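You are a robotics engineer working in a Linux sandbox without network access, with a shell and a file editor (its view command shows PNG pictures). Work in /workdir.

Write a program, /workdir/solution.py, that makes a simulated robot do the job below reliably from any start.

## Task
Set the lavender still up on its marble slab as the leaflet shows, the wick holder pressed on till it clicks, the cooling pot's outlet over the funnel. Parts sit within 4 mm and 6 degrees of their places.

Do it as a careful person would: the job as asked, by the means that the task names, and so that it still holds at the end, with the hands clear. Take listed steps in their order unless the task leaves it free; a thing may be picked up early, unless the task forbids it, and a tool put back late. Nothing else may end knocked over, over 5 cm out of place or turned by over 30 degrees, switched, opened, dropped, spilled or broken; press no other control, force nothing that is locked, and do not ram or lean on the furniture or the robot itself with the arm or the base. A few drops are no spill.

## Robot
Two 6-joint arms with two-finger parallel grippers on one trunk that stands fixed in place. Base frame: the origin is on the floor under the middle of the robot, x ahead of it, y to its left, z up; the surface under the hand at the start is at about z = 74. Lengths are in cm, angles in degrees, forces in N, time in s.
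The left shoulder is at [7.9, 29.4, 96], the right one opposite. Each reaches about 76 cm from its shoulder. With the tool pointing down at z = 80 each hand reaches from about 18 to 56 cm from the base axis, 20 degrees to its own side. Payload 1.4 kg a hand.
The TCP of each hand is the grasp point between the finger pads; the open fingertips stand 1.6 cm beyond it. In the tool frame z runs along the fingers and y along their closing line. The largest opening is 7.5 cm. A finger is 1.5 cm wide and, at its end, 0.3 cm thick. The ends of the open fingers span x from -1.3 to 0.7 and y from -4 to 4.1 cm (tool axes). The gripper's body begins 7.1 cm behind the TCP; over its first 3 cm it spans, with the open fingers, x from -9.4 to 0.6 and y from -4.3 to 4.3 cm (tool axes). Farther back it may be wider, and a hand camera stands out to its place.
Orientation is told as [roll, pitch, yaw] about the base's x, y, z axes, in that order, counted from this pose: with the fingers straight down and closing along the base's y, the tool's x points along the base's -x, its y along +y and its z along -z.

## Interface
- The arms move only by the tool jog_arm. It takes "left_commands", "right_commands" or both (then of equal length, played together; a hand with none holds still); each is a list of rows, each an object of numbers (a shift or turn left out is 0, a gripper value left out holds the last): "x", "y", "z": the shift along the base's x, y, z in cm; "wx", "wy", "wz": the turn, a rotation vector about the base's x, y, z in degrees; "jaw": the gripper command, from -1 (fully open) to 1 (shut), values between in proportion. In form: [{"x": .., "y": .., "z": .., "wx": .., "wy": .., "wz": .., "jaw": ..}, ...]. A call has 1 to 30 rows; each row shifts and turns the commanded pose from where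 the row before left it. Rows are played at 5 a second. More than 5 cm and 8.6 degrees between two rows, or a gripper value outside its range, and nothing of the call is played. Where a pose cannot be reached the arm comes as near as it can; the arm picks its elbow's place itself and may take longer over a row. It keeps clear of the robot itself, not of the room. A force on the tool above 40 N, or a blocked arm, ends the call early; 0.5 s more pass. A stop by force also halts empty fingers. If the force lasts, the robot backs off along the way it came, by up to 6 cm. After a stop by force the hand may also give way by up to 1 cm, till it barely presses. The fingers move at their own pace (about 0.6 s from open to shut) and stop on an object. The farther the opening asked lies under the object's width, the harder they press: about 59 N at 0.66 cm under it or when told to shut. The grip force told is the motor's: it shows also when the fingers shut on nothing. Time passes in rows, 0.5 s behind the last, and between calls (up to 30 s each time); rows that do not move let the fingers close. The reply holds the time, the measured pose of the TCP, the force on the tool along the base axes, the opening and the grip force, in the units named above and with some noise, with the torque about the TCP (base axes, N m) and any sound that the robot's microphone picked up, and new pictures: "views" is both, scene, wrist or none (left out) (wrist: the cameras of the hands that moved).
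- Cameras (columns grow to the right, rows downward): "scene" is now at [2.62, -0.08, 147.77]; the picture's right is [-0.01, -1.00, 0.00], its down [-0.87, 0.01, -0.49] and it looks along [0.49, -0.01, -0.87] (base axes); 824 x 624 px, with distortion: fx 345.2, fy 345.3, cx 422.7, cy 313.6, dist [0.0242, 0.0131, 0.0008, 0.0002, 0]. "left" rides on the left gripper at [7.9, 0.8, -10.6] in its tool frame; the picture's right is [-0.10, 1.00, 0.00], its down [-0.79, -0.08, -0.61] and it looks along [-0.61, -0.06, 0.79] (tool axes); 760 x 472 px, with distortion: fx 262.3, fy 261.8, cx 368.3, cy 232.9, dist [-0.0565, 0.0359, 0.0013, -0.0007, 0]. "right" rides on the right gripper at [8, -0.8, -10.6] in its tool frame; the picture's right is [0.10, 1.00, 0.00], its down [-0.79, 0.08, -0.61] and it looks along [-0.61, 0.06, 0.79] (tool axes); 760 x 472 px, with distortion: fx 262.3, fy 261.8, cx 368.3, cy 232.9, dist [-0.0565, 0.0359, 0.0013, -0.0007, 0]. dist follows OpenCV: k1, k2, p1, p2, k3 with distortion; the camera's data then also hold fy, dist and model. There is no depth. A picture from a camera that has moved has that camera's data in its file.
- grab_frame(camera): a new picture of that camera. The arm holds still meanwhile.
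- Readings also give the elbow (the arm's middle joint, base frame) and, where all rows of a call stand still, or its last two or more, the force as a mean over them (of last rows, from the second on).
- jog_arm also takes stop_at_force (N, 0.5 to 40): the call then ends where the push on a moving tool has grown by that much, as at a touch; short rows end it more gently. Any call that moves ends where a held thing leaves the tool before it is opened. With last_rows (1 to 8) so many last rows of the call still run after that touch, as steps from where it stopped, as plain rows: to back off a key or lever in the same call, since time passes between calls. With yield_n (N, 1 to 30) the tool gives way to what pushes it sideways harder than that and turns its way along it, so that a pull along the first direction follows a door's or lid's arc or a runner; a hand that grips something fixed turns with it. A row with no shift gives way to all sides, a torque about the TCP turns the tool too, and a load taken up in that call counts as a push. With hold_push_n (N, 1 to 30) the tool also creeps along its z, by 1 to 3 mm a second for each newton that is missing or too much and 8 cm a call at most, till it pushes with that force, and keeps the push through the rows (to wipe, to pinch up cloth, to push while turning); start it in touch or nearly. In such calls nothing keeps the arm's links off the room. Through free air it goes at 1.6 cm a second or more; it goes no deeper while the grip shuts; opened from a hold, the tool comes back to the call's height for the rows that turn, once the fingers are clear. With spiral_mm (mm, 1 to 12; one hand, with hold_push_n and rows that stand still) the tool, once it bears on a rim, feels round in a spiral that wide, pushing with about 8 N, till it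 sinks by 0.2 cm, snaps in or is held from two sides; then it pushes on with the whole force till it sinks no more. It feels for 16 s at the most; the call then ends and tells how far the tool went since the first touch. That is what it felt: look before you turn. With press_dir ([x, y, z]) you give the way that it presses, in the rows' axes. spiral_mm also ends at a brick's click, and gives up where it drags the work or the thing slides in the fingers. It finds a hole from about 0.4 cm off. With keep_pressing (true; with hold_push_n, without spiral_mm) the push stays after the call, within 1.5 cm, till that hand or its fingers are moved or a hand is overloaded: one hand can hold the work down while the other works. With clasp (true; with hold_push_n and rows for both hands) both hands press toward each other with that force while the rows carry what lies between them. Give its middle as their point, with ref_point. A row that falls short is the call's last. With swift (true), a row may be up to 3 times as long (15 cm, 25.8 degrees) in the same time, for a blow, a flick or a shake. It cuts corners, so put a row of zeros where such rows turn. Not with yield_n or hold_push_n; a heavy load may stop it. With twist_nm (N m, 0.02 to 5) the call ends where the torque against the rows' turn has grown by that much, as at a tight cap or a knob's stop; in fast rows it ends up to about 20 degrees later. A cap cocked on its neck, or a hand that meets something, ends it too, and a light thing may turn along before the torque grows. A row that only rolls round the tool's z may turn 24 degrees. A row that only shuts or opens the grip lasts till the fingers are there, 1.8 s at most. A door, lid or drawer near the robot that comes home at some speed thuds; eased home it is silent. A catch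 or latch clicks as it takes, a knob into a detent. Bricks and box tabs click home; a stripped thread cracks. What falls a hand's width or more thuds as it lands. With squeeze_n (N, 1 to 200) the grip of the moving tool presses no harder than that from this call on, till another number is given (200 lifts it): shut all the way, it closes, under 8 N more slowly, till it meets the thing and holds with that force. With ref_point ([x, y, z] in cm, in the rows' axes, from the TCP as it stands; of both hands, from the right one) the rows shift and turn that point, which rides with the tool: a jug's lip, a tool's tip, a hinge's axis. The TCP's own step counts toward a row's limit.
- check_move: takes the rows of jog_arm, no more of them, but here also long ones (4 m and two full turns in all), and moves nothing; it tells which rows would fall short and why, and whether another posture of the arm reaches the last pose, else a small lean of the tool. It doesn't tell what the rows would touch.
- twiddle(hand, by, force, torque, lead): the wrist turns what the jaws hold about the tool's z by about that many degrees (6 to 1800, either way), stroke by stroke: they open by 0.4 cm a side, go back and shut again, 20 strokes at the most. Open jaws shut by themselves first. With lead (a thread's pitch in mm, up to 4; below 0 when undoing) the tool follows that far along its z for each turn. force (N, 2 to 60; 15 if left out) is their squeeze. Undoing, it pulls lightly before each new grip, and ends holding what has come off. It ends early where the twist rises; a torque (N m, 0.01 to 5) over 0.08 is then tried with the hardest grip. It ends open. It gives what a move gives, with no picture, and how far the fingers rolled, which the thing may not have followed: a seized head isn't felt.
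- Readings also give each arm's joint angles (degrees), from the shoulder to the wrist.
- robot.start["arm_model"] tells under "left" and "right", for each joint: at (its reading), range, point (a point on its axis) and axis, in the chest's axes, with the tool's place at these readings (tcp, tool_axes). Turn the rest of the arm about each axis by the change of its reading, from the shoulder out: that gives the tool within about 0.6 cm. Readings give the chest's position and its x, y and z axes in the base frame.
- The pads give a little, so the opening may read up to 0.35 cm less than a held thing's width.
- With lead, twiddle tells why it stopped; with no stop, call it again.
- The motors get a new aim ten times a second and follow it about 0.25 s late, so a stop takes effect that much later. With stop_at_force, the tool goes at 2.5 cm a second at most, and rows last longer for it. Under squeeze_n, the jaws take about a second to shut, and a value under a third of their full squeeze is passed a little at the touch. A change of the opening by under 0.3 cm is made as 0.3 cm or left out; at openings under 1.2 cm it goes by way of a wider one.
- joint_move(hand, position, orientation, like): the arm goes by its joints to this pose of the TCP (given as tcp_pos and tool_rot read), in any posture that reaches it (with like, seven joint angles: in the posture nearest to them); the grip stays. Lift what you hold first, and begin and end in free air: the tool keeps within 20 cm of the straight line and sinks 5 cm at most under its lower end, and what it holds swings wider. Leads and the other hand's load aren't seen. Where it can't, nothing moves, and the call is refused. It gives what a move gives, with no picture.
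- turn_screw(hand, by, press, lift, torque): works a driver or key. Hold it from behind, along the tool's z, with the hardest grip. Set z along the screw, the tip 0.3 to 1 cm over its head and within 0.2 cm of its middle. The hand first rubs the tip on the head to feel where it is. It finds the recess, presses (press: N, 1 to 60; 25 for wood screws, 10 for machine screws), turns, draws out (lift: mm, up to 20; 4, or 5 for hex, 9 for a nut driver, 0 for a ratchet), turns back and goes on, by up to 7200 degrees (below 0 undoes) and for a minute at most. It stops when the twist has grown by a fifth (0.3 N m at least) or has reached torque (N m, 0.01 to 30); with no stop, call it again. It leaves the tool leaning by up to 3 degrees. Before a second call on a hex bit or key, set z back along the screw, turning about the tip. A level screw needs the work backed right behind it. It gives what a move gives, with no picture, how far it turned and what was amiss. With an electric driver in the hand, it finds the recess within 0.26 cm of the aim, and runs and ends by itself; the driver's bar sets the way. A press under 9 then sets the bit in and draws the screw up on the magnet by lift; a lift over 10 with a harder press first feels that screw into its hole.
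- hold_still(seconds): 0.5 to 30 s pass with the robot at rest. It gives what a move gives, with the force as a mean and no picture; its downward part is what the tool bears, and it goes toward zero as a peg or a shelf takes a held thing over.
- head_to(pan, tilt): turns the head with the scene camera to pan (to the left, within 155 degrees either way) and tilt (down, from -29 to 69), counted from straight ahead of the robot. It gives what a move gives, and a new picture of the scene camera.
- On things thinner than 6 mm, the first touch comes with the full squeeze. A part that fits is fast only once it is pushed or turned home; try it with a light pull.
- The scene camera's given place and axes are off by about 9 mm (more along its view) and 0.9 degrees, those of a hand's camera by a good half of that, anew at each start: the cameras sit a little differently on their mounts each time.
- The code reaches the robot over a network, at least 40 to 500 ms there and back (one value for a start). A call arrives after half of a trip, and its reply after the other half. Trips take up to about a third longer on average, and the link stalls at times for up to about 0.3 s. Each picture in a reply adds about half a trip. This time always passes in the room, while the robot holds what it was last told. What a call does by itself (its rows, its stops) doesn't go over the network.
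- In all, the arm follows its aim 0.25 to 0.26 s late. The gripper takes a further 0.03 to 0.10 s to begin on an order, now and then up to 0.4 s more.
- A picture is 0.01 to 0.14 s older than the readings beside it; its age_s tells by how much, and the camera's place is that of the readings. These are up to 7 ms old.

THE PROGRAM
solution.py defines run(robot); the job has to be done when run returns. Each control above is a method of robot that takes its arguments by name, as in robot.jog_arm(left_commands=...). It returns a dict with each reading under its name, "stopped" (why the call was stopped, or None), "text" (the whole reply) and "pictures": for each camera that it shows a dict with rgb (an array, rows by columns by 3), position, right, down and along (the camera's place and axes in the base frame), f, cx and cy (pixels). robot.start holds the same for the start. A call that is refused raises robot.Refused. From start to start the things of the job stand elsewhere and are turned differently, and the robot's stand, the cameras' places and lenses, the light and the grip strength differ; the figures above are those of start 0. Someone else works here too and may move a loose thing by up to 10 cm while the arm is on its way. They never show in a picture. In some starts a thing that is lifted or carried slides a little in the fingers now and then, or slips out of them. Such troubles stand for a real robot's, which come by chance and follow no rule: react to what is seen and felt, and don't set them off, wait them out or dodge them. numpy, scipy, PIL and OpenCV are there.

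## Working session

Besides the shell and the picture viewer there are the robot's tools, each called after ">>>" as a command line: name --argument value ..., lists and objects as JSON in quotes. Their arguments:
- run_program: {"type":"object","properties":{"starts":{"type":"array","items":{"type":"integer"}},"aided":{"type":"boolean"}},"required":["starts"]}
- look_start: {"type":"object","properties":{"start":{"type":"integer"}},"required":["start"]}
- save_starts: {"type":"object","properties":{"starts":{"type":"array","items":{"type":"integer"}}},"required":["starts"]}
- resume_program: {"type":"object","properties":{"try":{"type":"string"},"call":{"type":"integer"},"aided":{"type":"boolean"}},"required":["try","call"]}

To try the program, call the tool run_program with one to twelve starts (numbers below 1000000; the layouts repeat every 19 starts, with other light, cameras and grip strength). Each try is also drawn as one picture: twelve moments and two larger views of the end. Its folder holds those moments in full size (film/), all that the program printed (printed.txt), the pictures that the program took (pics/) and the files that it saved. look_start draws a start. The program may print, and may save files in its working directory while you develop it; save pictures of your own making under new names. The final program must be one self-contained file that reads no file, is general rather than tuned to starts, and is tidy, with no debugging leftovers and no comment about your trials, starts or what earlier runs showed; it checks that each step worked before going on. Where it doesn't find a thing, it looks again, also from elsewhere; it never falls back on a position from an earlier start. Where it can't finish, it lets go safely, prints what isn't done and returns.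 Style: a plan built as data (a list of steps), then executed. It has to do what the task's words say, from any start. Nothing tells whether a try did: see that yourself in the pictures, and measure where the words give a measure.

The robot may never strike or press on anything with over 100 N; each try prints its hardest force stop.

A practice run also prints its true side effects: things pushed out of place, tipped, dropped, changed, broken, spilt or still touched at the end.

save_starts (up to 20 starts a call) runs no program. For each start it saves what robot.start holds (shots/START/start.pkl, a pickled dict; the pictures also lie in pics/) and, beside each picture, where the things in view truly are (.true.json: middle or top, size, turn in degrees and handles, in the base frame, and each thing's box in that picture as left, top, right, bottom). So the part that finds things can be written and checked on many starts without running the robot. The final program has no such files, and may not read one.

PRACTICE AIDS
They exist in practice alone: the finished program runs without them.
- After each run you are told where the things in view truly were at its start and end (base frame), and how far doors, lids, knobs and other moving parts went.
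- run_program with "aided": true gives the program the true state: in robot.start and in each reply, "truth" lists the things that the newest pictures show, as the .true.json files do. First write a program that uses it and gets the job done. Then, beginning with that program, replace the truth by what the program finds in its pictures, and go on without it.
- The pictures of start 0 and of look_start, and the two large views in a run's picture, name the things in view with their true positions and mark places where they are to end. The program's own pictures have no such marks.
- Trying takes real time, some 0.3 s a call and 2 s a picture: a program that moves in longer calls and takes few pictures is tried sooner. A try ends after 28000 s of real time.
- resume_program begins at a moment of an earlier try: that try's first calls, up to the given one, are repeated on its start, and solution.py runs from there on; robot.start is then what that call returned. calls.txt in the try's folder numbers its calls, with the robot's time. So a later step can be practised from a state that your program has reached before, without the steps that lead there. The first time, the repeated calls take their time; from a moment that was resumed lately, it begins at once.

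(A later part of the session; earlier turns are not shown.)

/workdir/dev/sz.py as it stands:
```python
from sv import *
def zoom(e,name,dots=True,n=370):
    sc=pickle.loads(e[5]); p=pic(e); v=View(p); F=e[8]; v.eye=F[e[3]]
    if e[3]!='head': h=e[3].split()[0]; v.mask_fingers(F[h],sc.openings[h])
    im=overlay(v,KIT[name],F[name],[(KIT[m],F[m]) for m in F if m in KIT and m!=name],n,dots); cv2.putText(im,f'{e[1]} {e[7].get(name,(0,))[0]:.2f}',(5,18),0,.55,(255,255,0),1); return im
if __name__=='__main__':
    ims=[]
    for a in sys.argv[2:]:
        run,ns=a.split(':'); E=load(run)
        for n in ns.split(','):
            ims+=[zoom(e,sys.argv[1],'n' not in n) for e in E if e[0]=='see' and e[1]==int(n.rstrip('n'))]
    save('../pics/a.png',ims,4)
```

```bash
cd /workdir/dev; cat logger.py dropper.py exp9.py; cat /workdir/runs/035_start32/printed.txt | tail -30
```

```text
"""dev wrapper: runs still.run and logs"""
import sys,os,time,pickle,copy,traceback,cv2,numpy as np
import still as S
from lay import NAMES
CAP=520
def run(robot,main=None,hook=None):
    t0=time.time(); f=open('log.pkl','wb'); st={'truth':{}, 'n':0,'step':'','pic':None}
    def put(*e): pickle.dump(e,f); f.flush()
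    def truth(r):
        T={NAMES[t['name']]:t for t in r.get('truth',None) or [] if t['name'] in NAMES}; st['truth']=T; return T
    class Spy:
        Refused=robot.Refused; start=robot.start
        def __getattr__(s,name):
            def call(**k):
                if st['n']>CAP: raise RuntimeError('call cap')
                r=hook(robot,name,k,stack(),st) if hook else getattr(robot,name)(**k); st['n']+=1; st['time']=r.get('time')
                put('call',st['n'],st['step'],name,k,{a:b for a,b in r.items() if a not in('pictures','truth')},truth(r) if r.get('pictures') else None,time.time()-t0,sys._getframe(1).f_code.co_name,stack()); return r
            return call
    def stack(): return '/'.join(x.name for x in traceback.extract_stack() if x.filename.endswith('still.py') and x.name not in('run','jog','follow','play'))
    view,see,nt=S.Scene.view,S.Scene.see,S.next_transfer
    def view2(s,camera,picture): st['pic']=picture; return view(s,camera,picture)
    def see2(s,v,camera,main=None,mishap=None):
        before=pickle.dumps(s); fits=see(s,v,camera,main,mishap); doubts={main:mishap} if main else None; p=dict(st['pic']); p['rgb']=cv2.imencode('.png',p['rgb'])[1]
        put('see',st['n'],st['step'],camera,p,before,doubts,{n:(x.quality,x.surprise,x.outline.share) for n,x in fits.items()},{n:s.frame(n) for n in list(s.frames)+list(S.SIDES)},st['truth'],stack()); return fits
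    def nt2(scene,step,*a,**k):
        st['step']=step.part; t=nt(scene,step,*a,**k); put('plan',st['n'],step.part,t); return t
    S.Scene.view,S.Scene.see,S.next_transfer=view2,see2,nt2
    fo=S.Arm.follow
    def fo2(a,postures,**k):
        q0,l0,lag=a.joints,a.load,a.lag; fo(a,postures,**k); put('follow',st['n'],st['step'],dict(h=a.hand,q0=q0,goal=postures[-1],q=a.joints,cmd=a.command,sense=a.sense,load0=l0,load=a.load,give=a.give(a.joints),lag=lag,stack=stack()))
    S.Arm.follow=fo2
    def pr(*a): put('print',st['n'],st['step'],' '.join(map(str,a))); print(f'[{st["n"]}]',*a)
    S.print=pr
    try: main(Spy(),st,put) if main else S.run(Spy())
    except Exception: print(traceback.format_exc())
    print('calls',st['n'],'sim',st.get('time'),'real',round(time.time()-t0))
"""practice: lets the held part fall at a chosen moment, as a slip does"""
import numpy as np, still as S
class Dropper:
    def __init__(s,seed): s.rng=np.random.default_rng(seed); s.left=None; s.want=lambda st:False; s.count=0
    def __call__(s,robot,name,k,stack,st):
        h='left' if 'left_commands' in k else 'right'; rows=k.get(h+'_commands')
        if name=='jog_arm' and s.left is not None and ('pick/glide' in stack or 'carry/go' in stack):
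            if s.left<len(rows):
                n=max(s.left,1); rows=[dict(r) for r in rows[:n+2]]; rows[n-1]['jaw']=S.jaw_for(min(s.width+0.7,7.5)); s.left=None; s.count+=1
                robot.jog_arm(**{h+'_commands':rows}); r=robot.jog_arm(**{h+'_commands':[{'jaw':1.0}]})
                r=dict(robot.joint_move(hand=h,position=list(map(float,r[h+'_tcp_pos'])),orientation=list(map(float,r[h+'_tool_rot'])),like=list(map(float,r[h+'_joint angles']))))
                r['stopped']='the held thing left the tool (practice)'; return r
            s.left-=len(rows)
        r=getattr(robot,name)(**k)
        if 'squeeze_n' in k and 'pick' in stack:
            s.left=None
            if s.want(st): s.left=int(s.rng.integers(5,19)); s.width=r[h+'_gripper_width']
        return r
"""the real plan with drops put in"""
import os,re,logger
from dropper import Dropper
DROPS={32:['pot'],33:['sieve','thermometer'],34:['wick holder','pipe'],35:['boiler','coil'],36:['funnel','pedestal'],37:['dome','flask'],29:['burner','column']}
def run(robot):
    k=int(re.search(r'start(\d+)',os.getcwd())[1]); D=Dropper(k); todo=list(DROPS.get(k,[])); logger.CAP=620
    def want(st):
        if st['step'] in todo: todo.remove(st['step']); return True
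    D.want=want; logger.run(robot,hook=D)
[225] Trouble with the pot: the held thing left the tool (practice).
[412] Trouble with the thermometer: the thermometer does not go into its seat.
[413] Trouble with the pipe: the thermometer hangs so that it can't be put in its place.
[414] Trouble with the pipe: the thermometer hangs so that it can't be put in its place.
[415] Trouble with the pipe: the thermometer hangs so that it can't be put in its place.
[416] Trouble with the pipe: the thermometer hangs so that it can't be put in its place.
[417] Trouble with the pipe: the thermometer hangs so that it can't be put in its place.
[417] Trouble with the pipe: out of the right arm's reach.
[417] Trouble with the pipe: out of the right arm's reach.
[417] Trouble with the pipe: out of the right arm's reach.
[417] Trouble with the pipe: out of the right arm's reach.
[417] Stopped: the pipe does not get to its place.
[423] Not done: pipe onto dome, thermometer onto pipe.
calls 423 sim 921.3 real 4426
```

```bash
cd /workdir/dev; export OMP_NUM_THREADS=1 OPENBLAS_NUM_THREADS=1; python t31.py 035_start37 322 365; python lg.py 035_start37 338 366 | cut -c1-230
```

```text
322 glide          joints 01234  want [-0.38 -0.11 -0.86] got [-0.24 -0.19 -0.36] res [-0.25 -0.25 -0.29] w 2.93
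    see q 0.47 0.58 true [-0.45  6.85  6.2 ] est [-0.86  6.78  7.13] tilt 24/0.9 base 0/0.7
323 poise/trim/tri joints 235    want [-0.42  0.03 -1.07] got [ 0.08  0.03 -0.26] res [-0.06 -0.19 -1.6 ] w 2.93
324 poise/trim/tri joints 35     want [-0.5  -0.03 -0.7 ] got [-0.02 -0.02 -0.02] res [-0.02  0.04 -1.83] w 2.93
325 poise/trim/tri joints 3      want [-0.48  0.   -0.67] got [-0.01  0.06  0.01] res [ 0.02 -0.12 -1.57] w 2.93
326 poise/trim/tri joints 35     want [-0.47 -0.05 -0.66] got [-0.01 -0.04 -0.  ] res [-0.01 -0.01 -1.7 ] w 2.93
327 sink/trim/trim joints 3      want [-0.4  -0.   -0.57] got [ 0.01 -0.02  0.  ] res [ 0.02 -0.01 -1.5 ] w 2.93
328 sink/trim/trim joints 3      want [-0.51  0.   -0.71] got [-0.02  0.01 -0.  ] res [-0.03  0.03 -1.86] w 2.93
    see q 0.44 0.56 true [-0.36  6.79  5.8 ] est [-0.78  6.81  6.81] tilt 25/1.6 base 0/0.7
330 glide          joints 123    want [ 0.   -0.    0.43] got [0.08 0.1  0.5 ] res [ 0.05 -0.02 -0.25] w 2.93
    see q 0.46 0.62 true [-0.29  6.87  6.3 ] est [-0.69  6.83  7.23] tilt 25/1.6 base 0/0.6
331 glide          joints 02345  want [-0.47 -0.02 -0.72] got [-0.15 -0.02 -0.18] res [ 0.07 -0.55 -0.42] w 2.93
    see q 0.46 0.58 true [-0.44  6.85  6.2 ] est [-0.86  6.83  7.16] tilt 25/1.0 base 0/0.6
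332 poise/trim/tri joints 1345   want [-0.09 -0.46 -1.01] got [ 0.07 -0.41 -0.38] res [-0.44  0.   -0.75] w 2.93
333 poise/trim/tri joints 135    want [-0.11 -0.03 -0.86] got [-0.01 -0.07 -0.03] res [-0.74 -0.01 -0.61] w 2.93
334 poise/trim/tri joints 235    want [-0.12  0.04 -0.64] got [ 0.14  0.04 -0.02] res [-0.07 -0.66 -0.07] w 2.93
335 poise/trim/tri joints 135    want [-0.25 -0.03 -0.63] got [ 0.02 -0.02 -0.1 ] res [-0.19  0.08 -1.17] w 2.93
336 sink/trim/trim joints 123    want [-0.13  0.   -0.54] got [ 0.07  0.01 -0.12] res [-0.12 -0.07 -0.68] w 2.93
337 sink/trim/trim joints 3      want [-0.37  0.   -0.5 ] got [-0.03  0.06 -0.  ] res [-0.02 -0.06 -1.14] w 2.93
338 sink/trim/trim joints 1235   want [-0.24 -0.06 -0.87] got [ 0.12 -0.13 -0.17] res [ 0.12 -1.07  0.16] w 2.93
339 sink/trim/trim joints 35     want [-0.42  0.07 -0.58] got [-0.04  0.08 -0.03] res [-0.03 -0.02 -1.37] w 2.93
340 sink/trim/trim joints 123    want [-0.34  0.   -0.67] got [0.01 0.06 0.11] res [ 0.02 -1.06  0.18] w 2.93
    see q 0.47 0.53 true [-0.1   6.47  5.4 ] est [-0.52  6.5   6.34] tilt 25/0.8 base 0/0.6
342 glide          joints 123    want [-0.   -0.    0.91] got [ 0.15 -0.08  1.21] res [-0.01 -0.24 -0.27] w 2.93
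    see q 0.48 0.61 true [0.02 6.48 6.6 ] est [-0.39  6.48  7.54] tilt 25/1.4 base 0/0.6
343 glide          joints 02345  want [-0.45  0.08 -1.02] got [-0.18  0.21 -0.48] res [ 0.08 -0.79  0.08] w 2.93
    see q 0.47 0.58 true [-0.24  6.67  6.2 ] est [-0.59  6.64  7.15] tilt 25/0.7 base 0/0.6
344 poise/trim/tri joints 2345   want [-0.43  0.23 -1.14] got [-0.08  0.28 -0.46] res [-0.02 -0.61 -0.46] w 2.93
345 poise/trim/tri joints 35     want [-0.33 -0.05 -0.45] got [-0.07 -0.09 -0.05] res [-0.05 -0.   -0.94] w 2.93
346 poise/trim/tri joints 35     want [-0.27  0.04 -0.37] got [-0.07  0.01 -0.11] res [ 0.    0.03 -0.77] w 2.93
347 poise/trim/tri joints 35     want [-0.19  0.02 -0.27] got [-0.   -0.01 -0.  ] res [ 0.02 -0.06 -0.61] w 2.93
348 sink/trim/trim joints 123    want [-0.09 -0.   -0.64] got [ 0.17 -0.01  0.14] res [-0.21 -0.79  0.05] w 2.93
349 sink/trim/trim joints 123    want [-0.3   0.   -1.07] got [ 0.06  0.01 -0.2 ] res [-0.14 -0.84 -0.19] w 2.93
350 sink/trim/trim joints 3      want [-0.4   0.   -0.54] got [-0.02  0.    0.01] res [-0.05  0.03 -1.42] w 2.93
351 sink/trim/trim joints 123    want [-0.3   0.   -0.86] got [ 0.07  0.01 -0.11] res [-0.12 -0.42 -0.8 ] w 2.93
352 sink/trim/trim joints 3      want [-0.41 -0.   -0.57] got [-0.03 -0.04  0.01] res [-0.07  0.05 -1.47] w 2.93
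353 sink/trim/trim joints 1235   want [-0.4   0.02 -0.97] got [ 0.02  0.09 -0.07] res [-0.13 -0.69 -0.62] w 2.93
    see q 0.45 0.57 true [-0.1   6.82  5.3 ] est [-0.51  6.85  6.34] tilt 25/1.2 base 0/0.6
355 glide          joints 123    want [ 0.  -0.   0.9] got [0.17 0.04 0.87] res [ 0.2   0.26 -0.88] w 2.93
    see q 0.47 0.60 true [0.04 6.84 6.1 ] est [-0.36  6.85  7.07] tilt 25/1.4 base 0/0.6
356 glide          joints 012345 want [-0.53 -0.02 -0.56] got [-0.24 -0.08 -0.28] res [ 0.2  -0.16 -0.81] w 2.93
    see q 0.46 0.60 true [-0.13  6.75  5.9 ] est [-0.54  6.68  6.89] tilt 25/0.8 base 0/0.6
357 poise/trim/tri joints 1245   want [-0.75 -0.24 -0.7 ] got [-0.52 -0.35 -0.04] res [-0.2  -0.51 -0.25] w 2.93
358 poise/trim/tri joints 135    want [-0.16  0.1  -0.76] got [ 0.03  0.12 -0.54] res [ 0.04  0.03 -0.73] w 2.93
359 poise/trim/tri joints 35     want [-0.17 -0.04 -0.23] got [ 0.01 -0.05  0.02] res [ 0.01 -0.04 -0.6 ] w 2.93
360 poise/trim/tri joints 35     want [-0.18  0.03 -0.25] got [-0.01 -0.12  0.03] res [-0.06  0.01 -0.65] w 2.93
361 sink/trim/trim joints 12345  want [-0.1   0.31 -0.63] got [0.29 0.38 0.32] res [-0.17 -0.9  -0.24] w 2.93
362 sink/trim/trim joints 1235   want [-0.5  -0.07 -1.15] got [-0.04 -0.   -0.14] res [-0.18 -0.71 -0.77] w 2.93
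    see q 0.48 0.50 true [-0.35  6.65  5.5 ] est [-0.72  6.7   6.54] tilt 25/1.4 base 4/0.6
364 glide          joints 123    want [ 0.   -0.    0.69] got [0.05 0.06 0.8 ] res [-0.15  0.36 -0.72] w 2.93
    see q 0.46 0.60 true [-0.34  6.65  6.3 ] est [-0.75  6.67  7.23] tilt 25/1.6 base 0/0.6
PRINT Trouble with the thermometer: the thermometer does not go into its seat.
PRINT Trouble with the pipe: the thermometer hangs so that it can't be put in its place.
338 t865 r4079 attempt/place/lower/sink/trim/trim 3r  [ 42.37  -1.93 102.15] F [-0.  1.  2.] w 2.93 
339 t867 r4090 attempt/place/lower/sink/trim/trim 3r  [ 42.29  -1.89 102.13] F [-1. -1.  0.] w 2.93 
340 t868 r4108 attempt/place/lower/sink/trim/trim 3r  [ 42.25  -1.84 102.22] F [3. 2. 2.] w 2.93 
341 t869 r4123 attempt/place/lower/look 1r  [ 42.25  -1.85 102.22] F [5. 3. 1.] w 2.93 
   see341 pip53 dom50 the47 | true-pip [-4.1  5.   5.4] err [-0.31 -0.2   0.94] tilt 25/0.8
342 t872 r4153 attempt/place/glide 4r  [ 42.41  -1.82 103.41] F [-0. -1. -2.] w 2.93 
   see342 dom51 the48 pip61 | true-pip [-4.   5.1  6.6] err [-0.29 -0.23  0.94] tilt 25/1.4
343 t875 r4165 attempt/place/lower/glide 5r  [ 42.18  -1.8  102.96] F [1. 1. 2.] w 2.93 
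   see343 pip58 dom52 the47 | true-pip [-4.3  5.1  6.2] err [-0.22 -0.21  0.95] tilt 25/0.7
344 t877 r4178 attempt/place/lower/poise/trim/trim 3r  [ 41.96  -1.66 102.5 ] F [2. 1. 2.] w 2.93 
345 t879 r4198 attempt/place/lower/poise/trim/trim 3r  [ 41.96  -1.77 102.46] F [-1. -0. -0.] w 2.93 
346 t880 r4219 attempt/place/lower/poise/trim/trim 3r  [ 41.9   -1.8  102.36] F [ 0.  1. -0.] w 2.93 
347 t882 r4239 attempt/place/lower/poise/trim/trim 3r  [ 41.9   -1.8  102.36] F [-0.  0. -2.] w 2.93 
348 t883 r4254 attempt/place/lower/sink/trim/trim 3r  [ 42.03  -1.71 102.48] F [-1.  1.  2.] w 2.93 
349 t885 r4262 attempt/place/lower/sink/trim/trim 3r  [ 42.07  -1.67 102.28] F [-0.  0.  0.] w 2.93 
350 t886 r4280 attempt/place/lower/sink/trim/trim 3r  [ 42.05  -1.68 102.29] F [-1. -0. -1.] w 2.93 
351 t888 r4295 attempt/place/lower/sink/trim/trim 3r  [ 42.09  -1.63 102.16] F [-1. -1.  1.] w 2.93 
352 t890 r4313 attempt/place/lower/sink/trim/trim 3r  [ 42.09  -1.68 102.17] F [ 0.  0. -0.] w 2.93 
353 t891 r4327 attempt/place/lower/sink/trim/trim 3r  [ 42.05  -1.6  102.11] F [0. 0. 3.] w 2.93 
354 t892 r4341 attempt/place/lower/look 1r  [ 42.06  -1.59 102.11] F [0. 1. 3.] w 2.93 
   see354 pip57 dom48 the45 | true-pip [-4.3  5.3  5.3] err [-0.3  -0.2   1.04] tilt 25/1.2
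355 t895 r4362 attempt/place/glide 4r  [ 42.16  -1.46 102.96] F [-0. -1. -4.] w 2.93 
   see355 dom50 the47 pip60 | true-pip [-4.2  5.4  6.1] err [-0.28 -0.21  0.97] tilt 25/1.4
356 t898 r4371 attempt/place/lower/glide 5r  [ 42.02  -1.65 102.7 ] F [ 1. -1.  2.] w 2.93 
   see356 pip60 dom48 the46 | true-pip [-4.3  5.2  5.9] err [-0.24 -0.27  0.99] tilt 25/0.8
357 t901 r4385 attempt/place/lower/poise/trim/trim 3r  [ 41.8   -2.21 102.66] F [4. 3. 1.] w 2.93 
358 t902 r4404 attempt/place/lower/poise/trim/trim 3r  [ 41.76  -2.09 102.15] F [-1. -2. -0.] w 2.93 
359 t904 r4423 attempt/place/lower/poise/trim/trim 3r  [ 41.8   -2.12 102.17] F [-0. -1. -0.] w 2.93 
360 t905 r4441 attempt/place/lower/poise/trim/trim 3r  [ 41.86  -2.22 102.2 ] F [1. 2. 0.] w 2.93 
361 t907 r4460 attempt/place/lower/sink/trim/trim 3r  [ 41.88  -1.81 102.49] F [-0.  0.  2.] w 2.93 
362 t908 r4481 attempt/place/lower/sink/trim/trim 3r  [ 41.85  -1.84 102.35] F [1. 0. 2.] w 2.93 
363 t910 r4494 attempt/place/lower/look 1r  [ 41.84  -1.85 102.33] F [-0. -0.  2.] w 2.93 
   see363 pip50 dom48 the48 | true-pip [-4.4  5.   5.5] err [-0.28 -0.16  1.04] tilt 25/1.4
364 t912 r4523 attempt/place/glide 4r  [ 41.84  -1.78 103.11] F [ 0.  0. -3.] w 2.93 
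   see364 dom53 the46 pip60 | true-pip [-4.4  5.   6.3] err [-0.29 -0.2   0.93] tilt 25/1.6
PRINT Trouble with the thermometer: the thermometer does not go into its seat.
365 t916 r4537 attempt/recover/set_down/glide 4r  [ 42.05  -1.61 104.73] F [ 1.  0. -3.] w 2.93 
PRINT Trouble with the pipe: the thermometer hangs so that it can't be put in its place.
366 t919 r4548 attempt/recover/set_down/glide 4r  [ 42.18  -1.52 106.17] F [-0.  0. -3.] w 2.93 
PRINT Trouble with the pipe: the thermometer hangs so that it can't be put in its place.
```

```bash
cd /workdir/dev; export OMP_NUM_THREADS=1 OPENBLAS_NUM_THREADS=1; python lg.py 035_start37 300 323 | cut -c1-230; python lg.py 035_start32 345 372 | cut -c1-230
```

```text
300 t787 r3357 attempt/pick/trim 3r  [ 38.59 -45.52  75.73] F [-1.  1.  1.] w 5.07 
301 t789 r3362 attempt/pick/set_opening 1r {'squeeze_n': 22} [ 38.6  -45.45  75.67] F [-2. -0.  2.] w 2.93 
302 t792 r3371 attempt/pick/glide 7r  [ 38.49 -45.34  80.18] F [-1.  0. -3.] w 2.93 
   load 0.34
   see302 the62 | true-sla [-10.4 -38.1   4.5] err [ 0.39 -0.28  0.12] tilt 1/0.5
303 t799 r3390 attempt/place/carry/go/travel 23r  [ 41.45  -2.24 105.71] F [-4. -4. -3.] w 2.93 
   load 0.65
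   see303 pip52 coi52 dom59 the11 | true-pip [-4.9  4.5  8.4] err [-0.02 -0.08  0.06] tilt 1/0.1
304 t802 r3400 attempt/place/lower/glide 5r  [ 41.85  -1.77 104.5 ] F [4. 1. 2.] w 2.93 
   load 0.59
   see304 pip46 coi44 dom61 the29/18 | true-pip [-4.4  4.9  7.2] err [-0.08 -0.09  0.96] tilt 2/0.3
305 t804 r3412 attempt/place/lower/poise/trim/trim 3r  [ 41.4   -1.93 102.64] F [ 1. -1.  2.] w 2.93 
306 t806 r3433 attempt/place/lower/poise/trim/trim 3r  [ 41.43  -1.97 102.69] F [ 0. -1.  0.] w 2.93 
307 t808 r3443 attempt/place/lower/poise/trim/trim 3r  [ 41.43  -1.95 102.69] F [ 0. -1. -0.] w 2.93 
308 t809 r3459 attempt/place/lower/sink/trim/trim 3r  [ 41.52  -1.92 102.1 ] F [-4. -1. -2.] w 2.93 
309 t811 r3485 attempt/place/lower/sink/trim/trim 3r  [ 41.5   -1.87 102.09] F [-1. -2.  1.] w 2.93 
310 t812 r3515 attempt/place/lower/sink/trim/trim 3r  [ 41.59  -1.79 102.07] F [-5. -3.  2.] w 2.93 
311 t813 r3535 attempt/place/lower/look 1r  [ 41.6   -1.79 102.07] F [-4. -3.  1.] w 2.93 
   see311 pip46 pot59 coi67 dom58 the51 | true-pip [-4.7  4.8  4.7] err [0.03 0.06 1.08] tilt 2/24.6
312 t817 r3582 attempt/place/glide 5r  [ 41.66  -1.77 103.68] F [-3. -3. -4.] w 2.93 
   see312 pot65 coi54 dom62 the46 pip48 | true-pip [-4.7  4.9  6.4] err [ 0.09 -0.    0.98] tilt 1/24.6
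313 t821 r3618 attempt/place/lower/glide 10r  [ 42.    -1.61 102.69] F [1. 0. 2.] w 2.93 
   see313 pip43 dom44 the45 | true-pip [-4.5  5.   5.8] err [-0.13 -0.28  1.06] tilt 24/0.6
314 t823 r3631 attempt/place/lower/poise/trim/trim 3r  [ 41.96  -1.52 102.5 ] F [1. 1. 3.] w 2.93 
315 t825 r3651 attempt/place/lower/poise/trim/trim 3r  [ 41.96  -1.61 102.42] F [-1. -1. -1.] w 2.93 
316 t826 r3671 attempt/place/lower/poise/trim/trim 3r  [ 41.92  -1.57 102.42] F [-0.  0. -1.] w 2.93 
317 t828 r3690 attempt/place/lower/poise/trim/trim 3r  [ 41.94  -1.61 102.42] F [0. 0. 0.] w 2.93 
318 t829 r3712 attempt/place/lower/sink/trim/trim 3r  [ 41.93  -1.58 102.36] F [2. 0. 1.] w 2.93 
319 t831 r3733 attempt/place/lower/sink/trim/trim 3r  [ 42.01  -1.55 102.31] F [1. 0. 2.] w 2.93 
320 t832 r3745 attempt/place/lower/look 1r  [ 42.02  -1.55 102.3 ] F [-1.  1.  2.] w 2.93 
   see320 pip57 dom48 the48 | true-pip [-4.3  5.3  5.5] err [-0.28 -0.3   1.02] tilt 25/1.2
321 t835 r3766 attempt/place/glide 4r  [ 41.92  -1.58 103.24] F [ 1. -0. -3.] w 2.93 
   see321 dom48 the44 pip61 | true-pip [-4.4  5.3  6.4] err [-0.25 -0.33  0.97] tilt 25/1.7
322 t837 r3776 attempt/place/lower/glide 5r  [ 41.86  -1.87 102.92] F [-0.  2.  2.] w 2.93 
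   see322 pip58 dom49 the47 | true-pip [-4.6  5.1  6.2] err [-0.24 -0.27  0.93] tilt 24/0.9
323 t839 r3788 attempt/place/lower/poise/trim/trim 3r  [ 41.89  -1.8  102.63] F [2. 2. 1.] w 2.93 
345 t764 r3289 attempt/place/release/set_opening 1r  [ 50.45  -5.22 101.81] F [ 4. -3.  1.] w 3.61 
346 t766 r3293 attempt/place/release/glide 7r  [ 50.5   -5.32 106.2 ] F [-5.  3. -3.] w 3.61 
   see346 dom50 pip82 the65 pip46 | true-dom [-4.5 -4.9  2.1] err [ 0.01 -0.    0.07] tilt 0/0.2
PLAN thermometer onto pipe right cost 1.7 pitch 42
347 t770 r3305 attempt/pick/park/go/catch_up 0r  [ 50.47  -5.32 106.18] F [-4.  4. -4.] w 3.61 
348 t776 r3313 attempt/pick/park/go/travel 22r  [ 24.81  47.9  100.09] F [2. 1. 1.] w 3.61 
349 t776 r3315 attempt/pick/go/catch_up 0r  [ 24.68 -47.87  99.92] F [ 1. -1.  0.] w 3.61 
350 t780 r3322 attempt/pick/go/travel 13r  [ 51.74 -55.93  81.21] F [-1. -1.  2.] w 5.01 
   see350 pip73 the67 | true-sla [  7.7 -43.    0.1] err [ 0.31 -0.21  0.02] tilt 0/0.0
351 t782 r3328 attempt/pick/glide 7r  [ 51.96 -55.91  77.42] F [ 0. -0.  2.] w 5.01 
   see351 pip82 the57 | true-sla [  7.7 -43.    0.1] err [ 0.29 -0.17  0.02] tilt 0/0.0
352 t785 r3333 attempt/pick/glide 4r  [ 51.93 -55.83  76.79] F [ 0. -1.  3.] w 5.01 
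353 t786 r3336 attempt/pick/trim 3r  [ 51.97 -55.84  76.88] F [-0. -0.  0.] w 5.01 
354 t787 r3338 attempt/pick/trim 3r  [ 51.73 -55.44  76.62] F [-0.  0. -1.] w 5.01 
355 t788 r3340 attempt/pick/trim 3r  [ 51.81 -55.56  76.69] F [-0.  0. -1.] w 5.01 
356 t790 r3343 attempt/pick/set_opening 1r {'squeeze_n': 22} [ 52.03 -55.75  76.88] F [-1.  1.  1.] w 2.92 
357 t792 r3350 attempt/pick/glide 7r  [ 52.09 -55.76  81.43] F [ 1. -1. -3.] w 2.92 
   load 0.03
   see357 pip72 the68 | true-sla [  7.8 -43.    4.5] err [ 0.25 -0.16  0.05] tilt 1/0.4
358 t798 r3370 attempt/place/carry/go/travel 23r  [ 50.05  -5.89 106.63] F [ 1.  1. -3.] w 2.92 
   load -0.05
   see358 pip51 dom63 the45 | true-pip [4.4 4.4 8.1] err [0.09 0.09 0.95] tilt 1/2.8
359 t801 r3391 attempt/place/lower/glide 6r  [ 49.55  -5.91 103.36] F [4. 2. 2.] w 2.92 
   load 0.43
   see359 pip17 dom55 the39 | true-pip [3.8 4.3 4.7] err [0.06 0.11 1.11] tilt 1/1.3
360 t803 r3417 attempt/place/lower/poise/trim/trim 3r  [ 49.62  -5.83 103.37] F [ 0. -0. -0.] w 2.92 
361 t804 r3433 attempt/place/lower/poise/trim/trim 3r  [ 49.56  -5.79 103.37] F [-0. -1. -0.] w 2.92 
362 t805 r3452 attempt/place/lower/poise/trim/trim 3r  [ 49.76  -5.66 103.54] F [2. 0. 2.] w 2.92 
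363 t807 r3471 attempt/place/lower/poise/trim/trim 3r  [ 49.9   -5.6  103.37] F [3. 2. 2.] w 2.92 
364 t808 r3491 attempt/place/lower/sink/trim/trim 3r  [ 50.2   -5.42 103.31] F [-7. -5. -2.] w 2.92 
365 t809 r3513 attempt/place/lower/sink/trim/trim 3r  [ 50.25  -5.4  103.28] F [-6. -3.  1.] w 2.92 
366 t810 r3528 attempt/place/lower/look 1r  [ 50.25  -5.38 103.27] F [-6. -2.  0.] w 2.92 
   see366 pip29/9 dom36 the51 | true-pip [3.9 4.6 4.2] err [0.4  0.24 1.52] tilt 2/2.3
367 t813 r3565 attempt/place/glide 5r  [ 50.36  -5.3  104.98] F [-5. -3. -3.] w 2.92 
   see367 dom47 the35 pip43 | true-pip [4.8 5.  6.6] err [-0.18 -0.04  1.1 ] tilt 2/3.0
368 t815 r3577 attempt/place/lower/glide 5r  [ 50.49  -5.15 104.82] F [4. 3. 2.] w 2.92 
   see368 pip47 dom61 the37 | true-pip [4.9 5.2 6.3] err [-0.11 -0.08  1.11] tilt 1/1.4
369 t817 r3587 attempt/place/lower/poise/trim/trim 3r  [ 50.26  -5.29 103.44] F [4. 2. 2.] w 2.92 
370 t819 r3598 attempt/place/lower/sink/trim/trim 3r  [ 50.35  -5.28 103.31] F [5. 3. 4.] w 2.92 
371 t820 r3612 attempt/place/lower/sink/trim/trim 3r  [ 50.35  -5.26 103.09] F [2. 1. 8.] w 2.92 
372 t821 r3628 attempt/place/lower/sink/trim/trim 3r  [ 50.37  -5.29 103.06] F [-0.  0.  7.] w 2.92 
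```

```bash
cd /workdir/dev; export OMP_NUM_THREADS=1 OPENBLAS_NUM_THREADS=1; python sz.py thermometer 035_start37:302,303,303n,304,304n,311 035_start32:357,357n,358,358n,359,359n
```

```text
(no output)
```

View /workdir/pics/a.png

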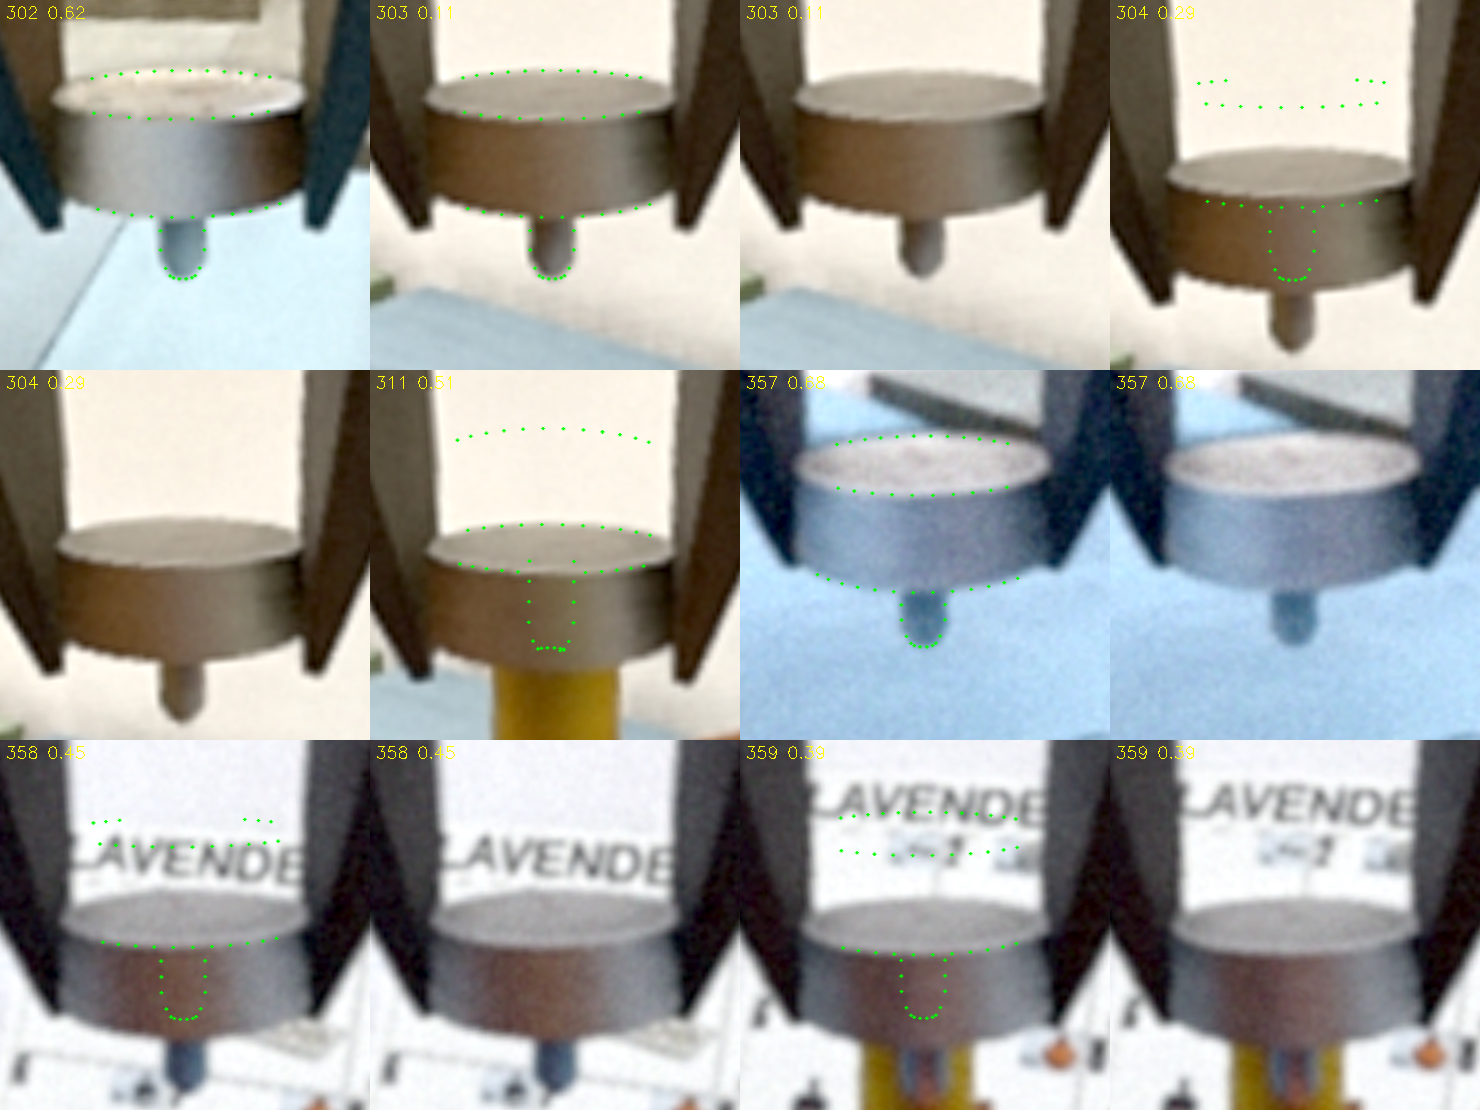

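```bash
cd /workdir/dev; export OMP_NUM_THREADS=1 OPENBLAS_NUM_THREADS=1; ls -la /workdir/runs/*/log.pkl | awk '{print $5/1e6, $9}' | tail -60; cat held.py | head -40; cat kitfit.py | head -30; df -h /workdir | tail -1
```

```text
49.1362 /workdir/runs/006_start10/log.pkl
49.1354 /workdir/runs/006_start3/log.pkl
16.4975 /workdir/runs/007_start0/log.pkl
0.031769 /workdir/runs/007_start10/log.pkl
0.179483 /workdir/runs/007_start3/log.pkl
3.09678 /workdir/runs/008_start19/log.pkl
1.54548 /workdir/runs/008_start20/log.pkl
1.54534 /workdir/runs/008_start21/log.pkl
6.93861 /workdir/runs/008_start22/log.pkl
1.54548 /workdir/runs/008_start23/log.pkl
1.54548 /workdir/runs/008_start24/log.pkl
1.54551 /workdir/runs/008_start25/log.pkl
1.54546 /workdir/runs/008_start26/log.pkl
1.54551 /workdir/runs/008_start27/log.pkl
1.54548 /workdir/runs/008_start28/log.pkl
45.241 /workdir/runs/009_start0/log.pkl
0.052669 /workdir/runs/009_start19/log.pkl
0.052669 /workdir/runs/009_start20/log.pkl
30.1623 /workdir/runs/009_start3/log.pkl
19.8834 /workdir/runs/010_start0/log.pkl
17.6318 /workdir/runs/010_start1/log.pkl
28.6733 /workdir/runs/010_start3/log.pkl
16.7111 /workdir/runs/010_start4/log.pkl
0.004962 /workdir/runs/011_start1/log.pkl
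79.4885 /workdir/runs/012_start0/log.pkl
53.6333 /workdir/runs/012_start1/log.pkl
47.7248 /workdir/runs/012_start3/log.pkl
80.7385 /workdir/runs/012_start4/log.pkl
83.7645 /workdir/runs/013_start0/log.pkl
84.3486 /workdir/runs/013_start1/log.pkl
69.3386 /workdir/runs/013_start3/log.pkl
142.645 /workdir/runs/013_start5/log.pkl
97.6786 /workdir/runs/019_start10/log.pkl
72.1566 /workdir/runs/019_start2/log.pkl
89.0234 /workdir/runs/019_start3/log.pkl
108.121 /workdir/runs/019_start5/log.pkl
64.3944 /workdir/runs/020_start1/log.pkl
173.425 /workdir/runs/020_start2/log.pkl
73.986 /workdir/runs/020_start3/log.pkl
122.574 /workdir/runs/020_start5/log.pkl
87.255 /workdir/runs/027_start40/log.pkl
100.378 /workdir/runs/027_start42/log.pkl
71.0967 /workdir/runs/027_start44/log.pkl
23.6722 /workdir/runs/027_start48/log.pkl
88.4892 /workdir/runs/029_start44/log.pkl
93.8876 /workdir/runs/029_start45/log.pkl
86.7794 /workdir/runs/029_start46/log.pkl
82.5287 /workdir/runs/029_start47/log.pkl
95.501 /workdir/runs/029_start49/log.pkl
84.4608 /workdir/runs/030_start12/log.pkl
81.6009 /workdir/runs/030_start13/log.pkl
76.4494 /workdir/runs/030_start14/log.pkl
26.7575 /workdir/runs/032_start31/log.pkl
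23.3683 /workdir/runs/035_start29/log.pkl
118.664 /workdir/runs/035_start32/log.pkl
81.4008 /workdir/runs/035_start33/log.pkl
99.7569 /workdir/runs/035_start34/log.pkl
91.2207 /workdir/runs/035_start35/log.pkl
114.101 /workdir/runs/035_start36/log.pkl
103.852 /workdir/runs/035_start37/log.pkl
from lg import *
for run in sys.argv[1:]:
    E=load(run); W=world_yaw(E); print('==',run); line=''; last=None
    for e in E:
        if e[0]=='see':
            _,n,step,cam,p,before,doubts,Q,F,T,stack=e
            if step not in T or step not in F or cam=='head': continue
            sc=pickle.loads(before); held=sc.carriers.get(step)
            if step!=last: print(line); line=f'{step[:6]:6}'; last=step
            st=next(s for s in PLAN if s.part==step); ref=st.onto if st.onto in T and 'place' in stack else None
            o=f' {n}{"H" if held else ""} q{Q.get(step,(0,))[0]*100:.0f} t{T[step].get("tilt")}/{lean(F[step]):.0f}'
            if ref:
                d=W@(centre(step,F[step])-centre(ref,F[ref]))-(np.array(T[step]['centre'])-T[ref]['centre']); o+=f' e{norm(d[:2])*10:.0f},{d[2]*10:.0f}'
            if held and (T[step].get('tilt',0)>2 or lean(F[step])>2.5): o+='!!'
            line+=o+' |'
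        if e[0]=='print': line+=' ['+e[3][:50]+']'
    print(line)
import os,re,sys,pickle,numpy as np,cv2
import still as S
from still import *
from lay import NAMES
from vis0 import save
np.set_printoptions(precision=2,suppress=True,linewidth=170)
TOK=re.compile(r'\b([rza])(\d+\.\d+)')
class Spec:
    def __init__(s,name,text):
        s.name=name; s.text=text; s.keys=list(dict.fromkeys(m.group(0) for m in TOK.finditer(text))); s.x0=np.array([float(k[1:]) for k in s.keys]); s.x=s.x0.copy()
        s.code=compile(TOK.sub(lambda m:f'X[{s.keys.index(m.group(0))}]',text),'k','eval'); s.update()
    def shapes(s,x): return eval(s.code,dict(vars(S),X=x))
    def update(s): s.part=Part("",s.shapes(s.x)); s.pert=[s.shapes(s.x+1e-6*e) for e in np.eye(len(s.x))]
    def out(s): return s.name+': '+TOK.sub(lambda m:m.group(1)+'%.3f'%s.x[s.keys.index(m.group(0))],s.text)
def load(path): return {l.split(':')[0]:Spec(l.split(':')[0],l.split(':',1)[1].strip()) for l in open(path) if l.strip()}
def truth_frame(n,t):
    c=np.array(t['centre']); yaw=t['yaw']; z=t['foot_top_z'][0]
    if n=='pot': c=c-1.93*about(UP,yaw)[:,0]
    if n=='pipe': c=c-6.75*about(UP,yaw)[:,0]
    if n=='pipe rest': c=c-6.75*about(UP,yaw)[:,0]+2.5*about(UP,yaw)[:,1]
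    return standing((c[0],c[1],z if n=='pipe' else 74.0),yaw)
def raw(shapes,eye,gap):
    return np.vstack([apply(s.frame,s.edges(local(s.frame,eye),gap)[:,:3]) for s in shapes])
def overlay(v,part,F,others=(),n=420,dots=True):
    c=apply(F,part.middle)[0]; half=part.radius*.95+.5
    C=v.eye[:3,3]; z=unit(c-C); x=unit(np.cross(z,UP)); y=np.cross(z,x); g=np.linspace(-half,half,n); P=c+g[None,:,None]*x+g[:,None,None]*y
    im=cv2.remap(v.rgb,*v.pixels(P).astype(np.float32).transpose(2,0,1),cv2.INTER_CUBIC); im=(255*np.clip(im/max(np.percentile(im,98),100),0,1)**.7).astype('uint8')
    if dots:
        o=Outline(v,part,F,others); X=apply(F,o.rows[:,:3])-C; X=X*(norm(c-C)/(X@z))[:,None]
        for a,b in zip(X@x,X@y): cv2.circle(im,(int((a+half)/2/half*(n-1)*16),int((b+half)/2/half*(n-1)*16)),18,(0,255,0),-1,cv2.LINE_AA,4)
/dev/vda        252G  7.9G   74G  10% /
```

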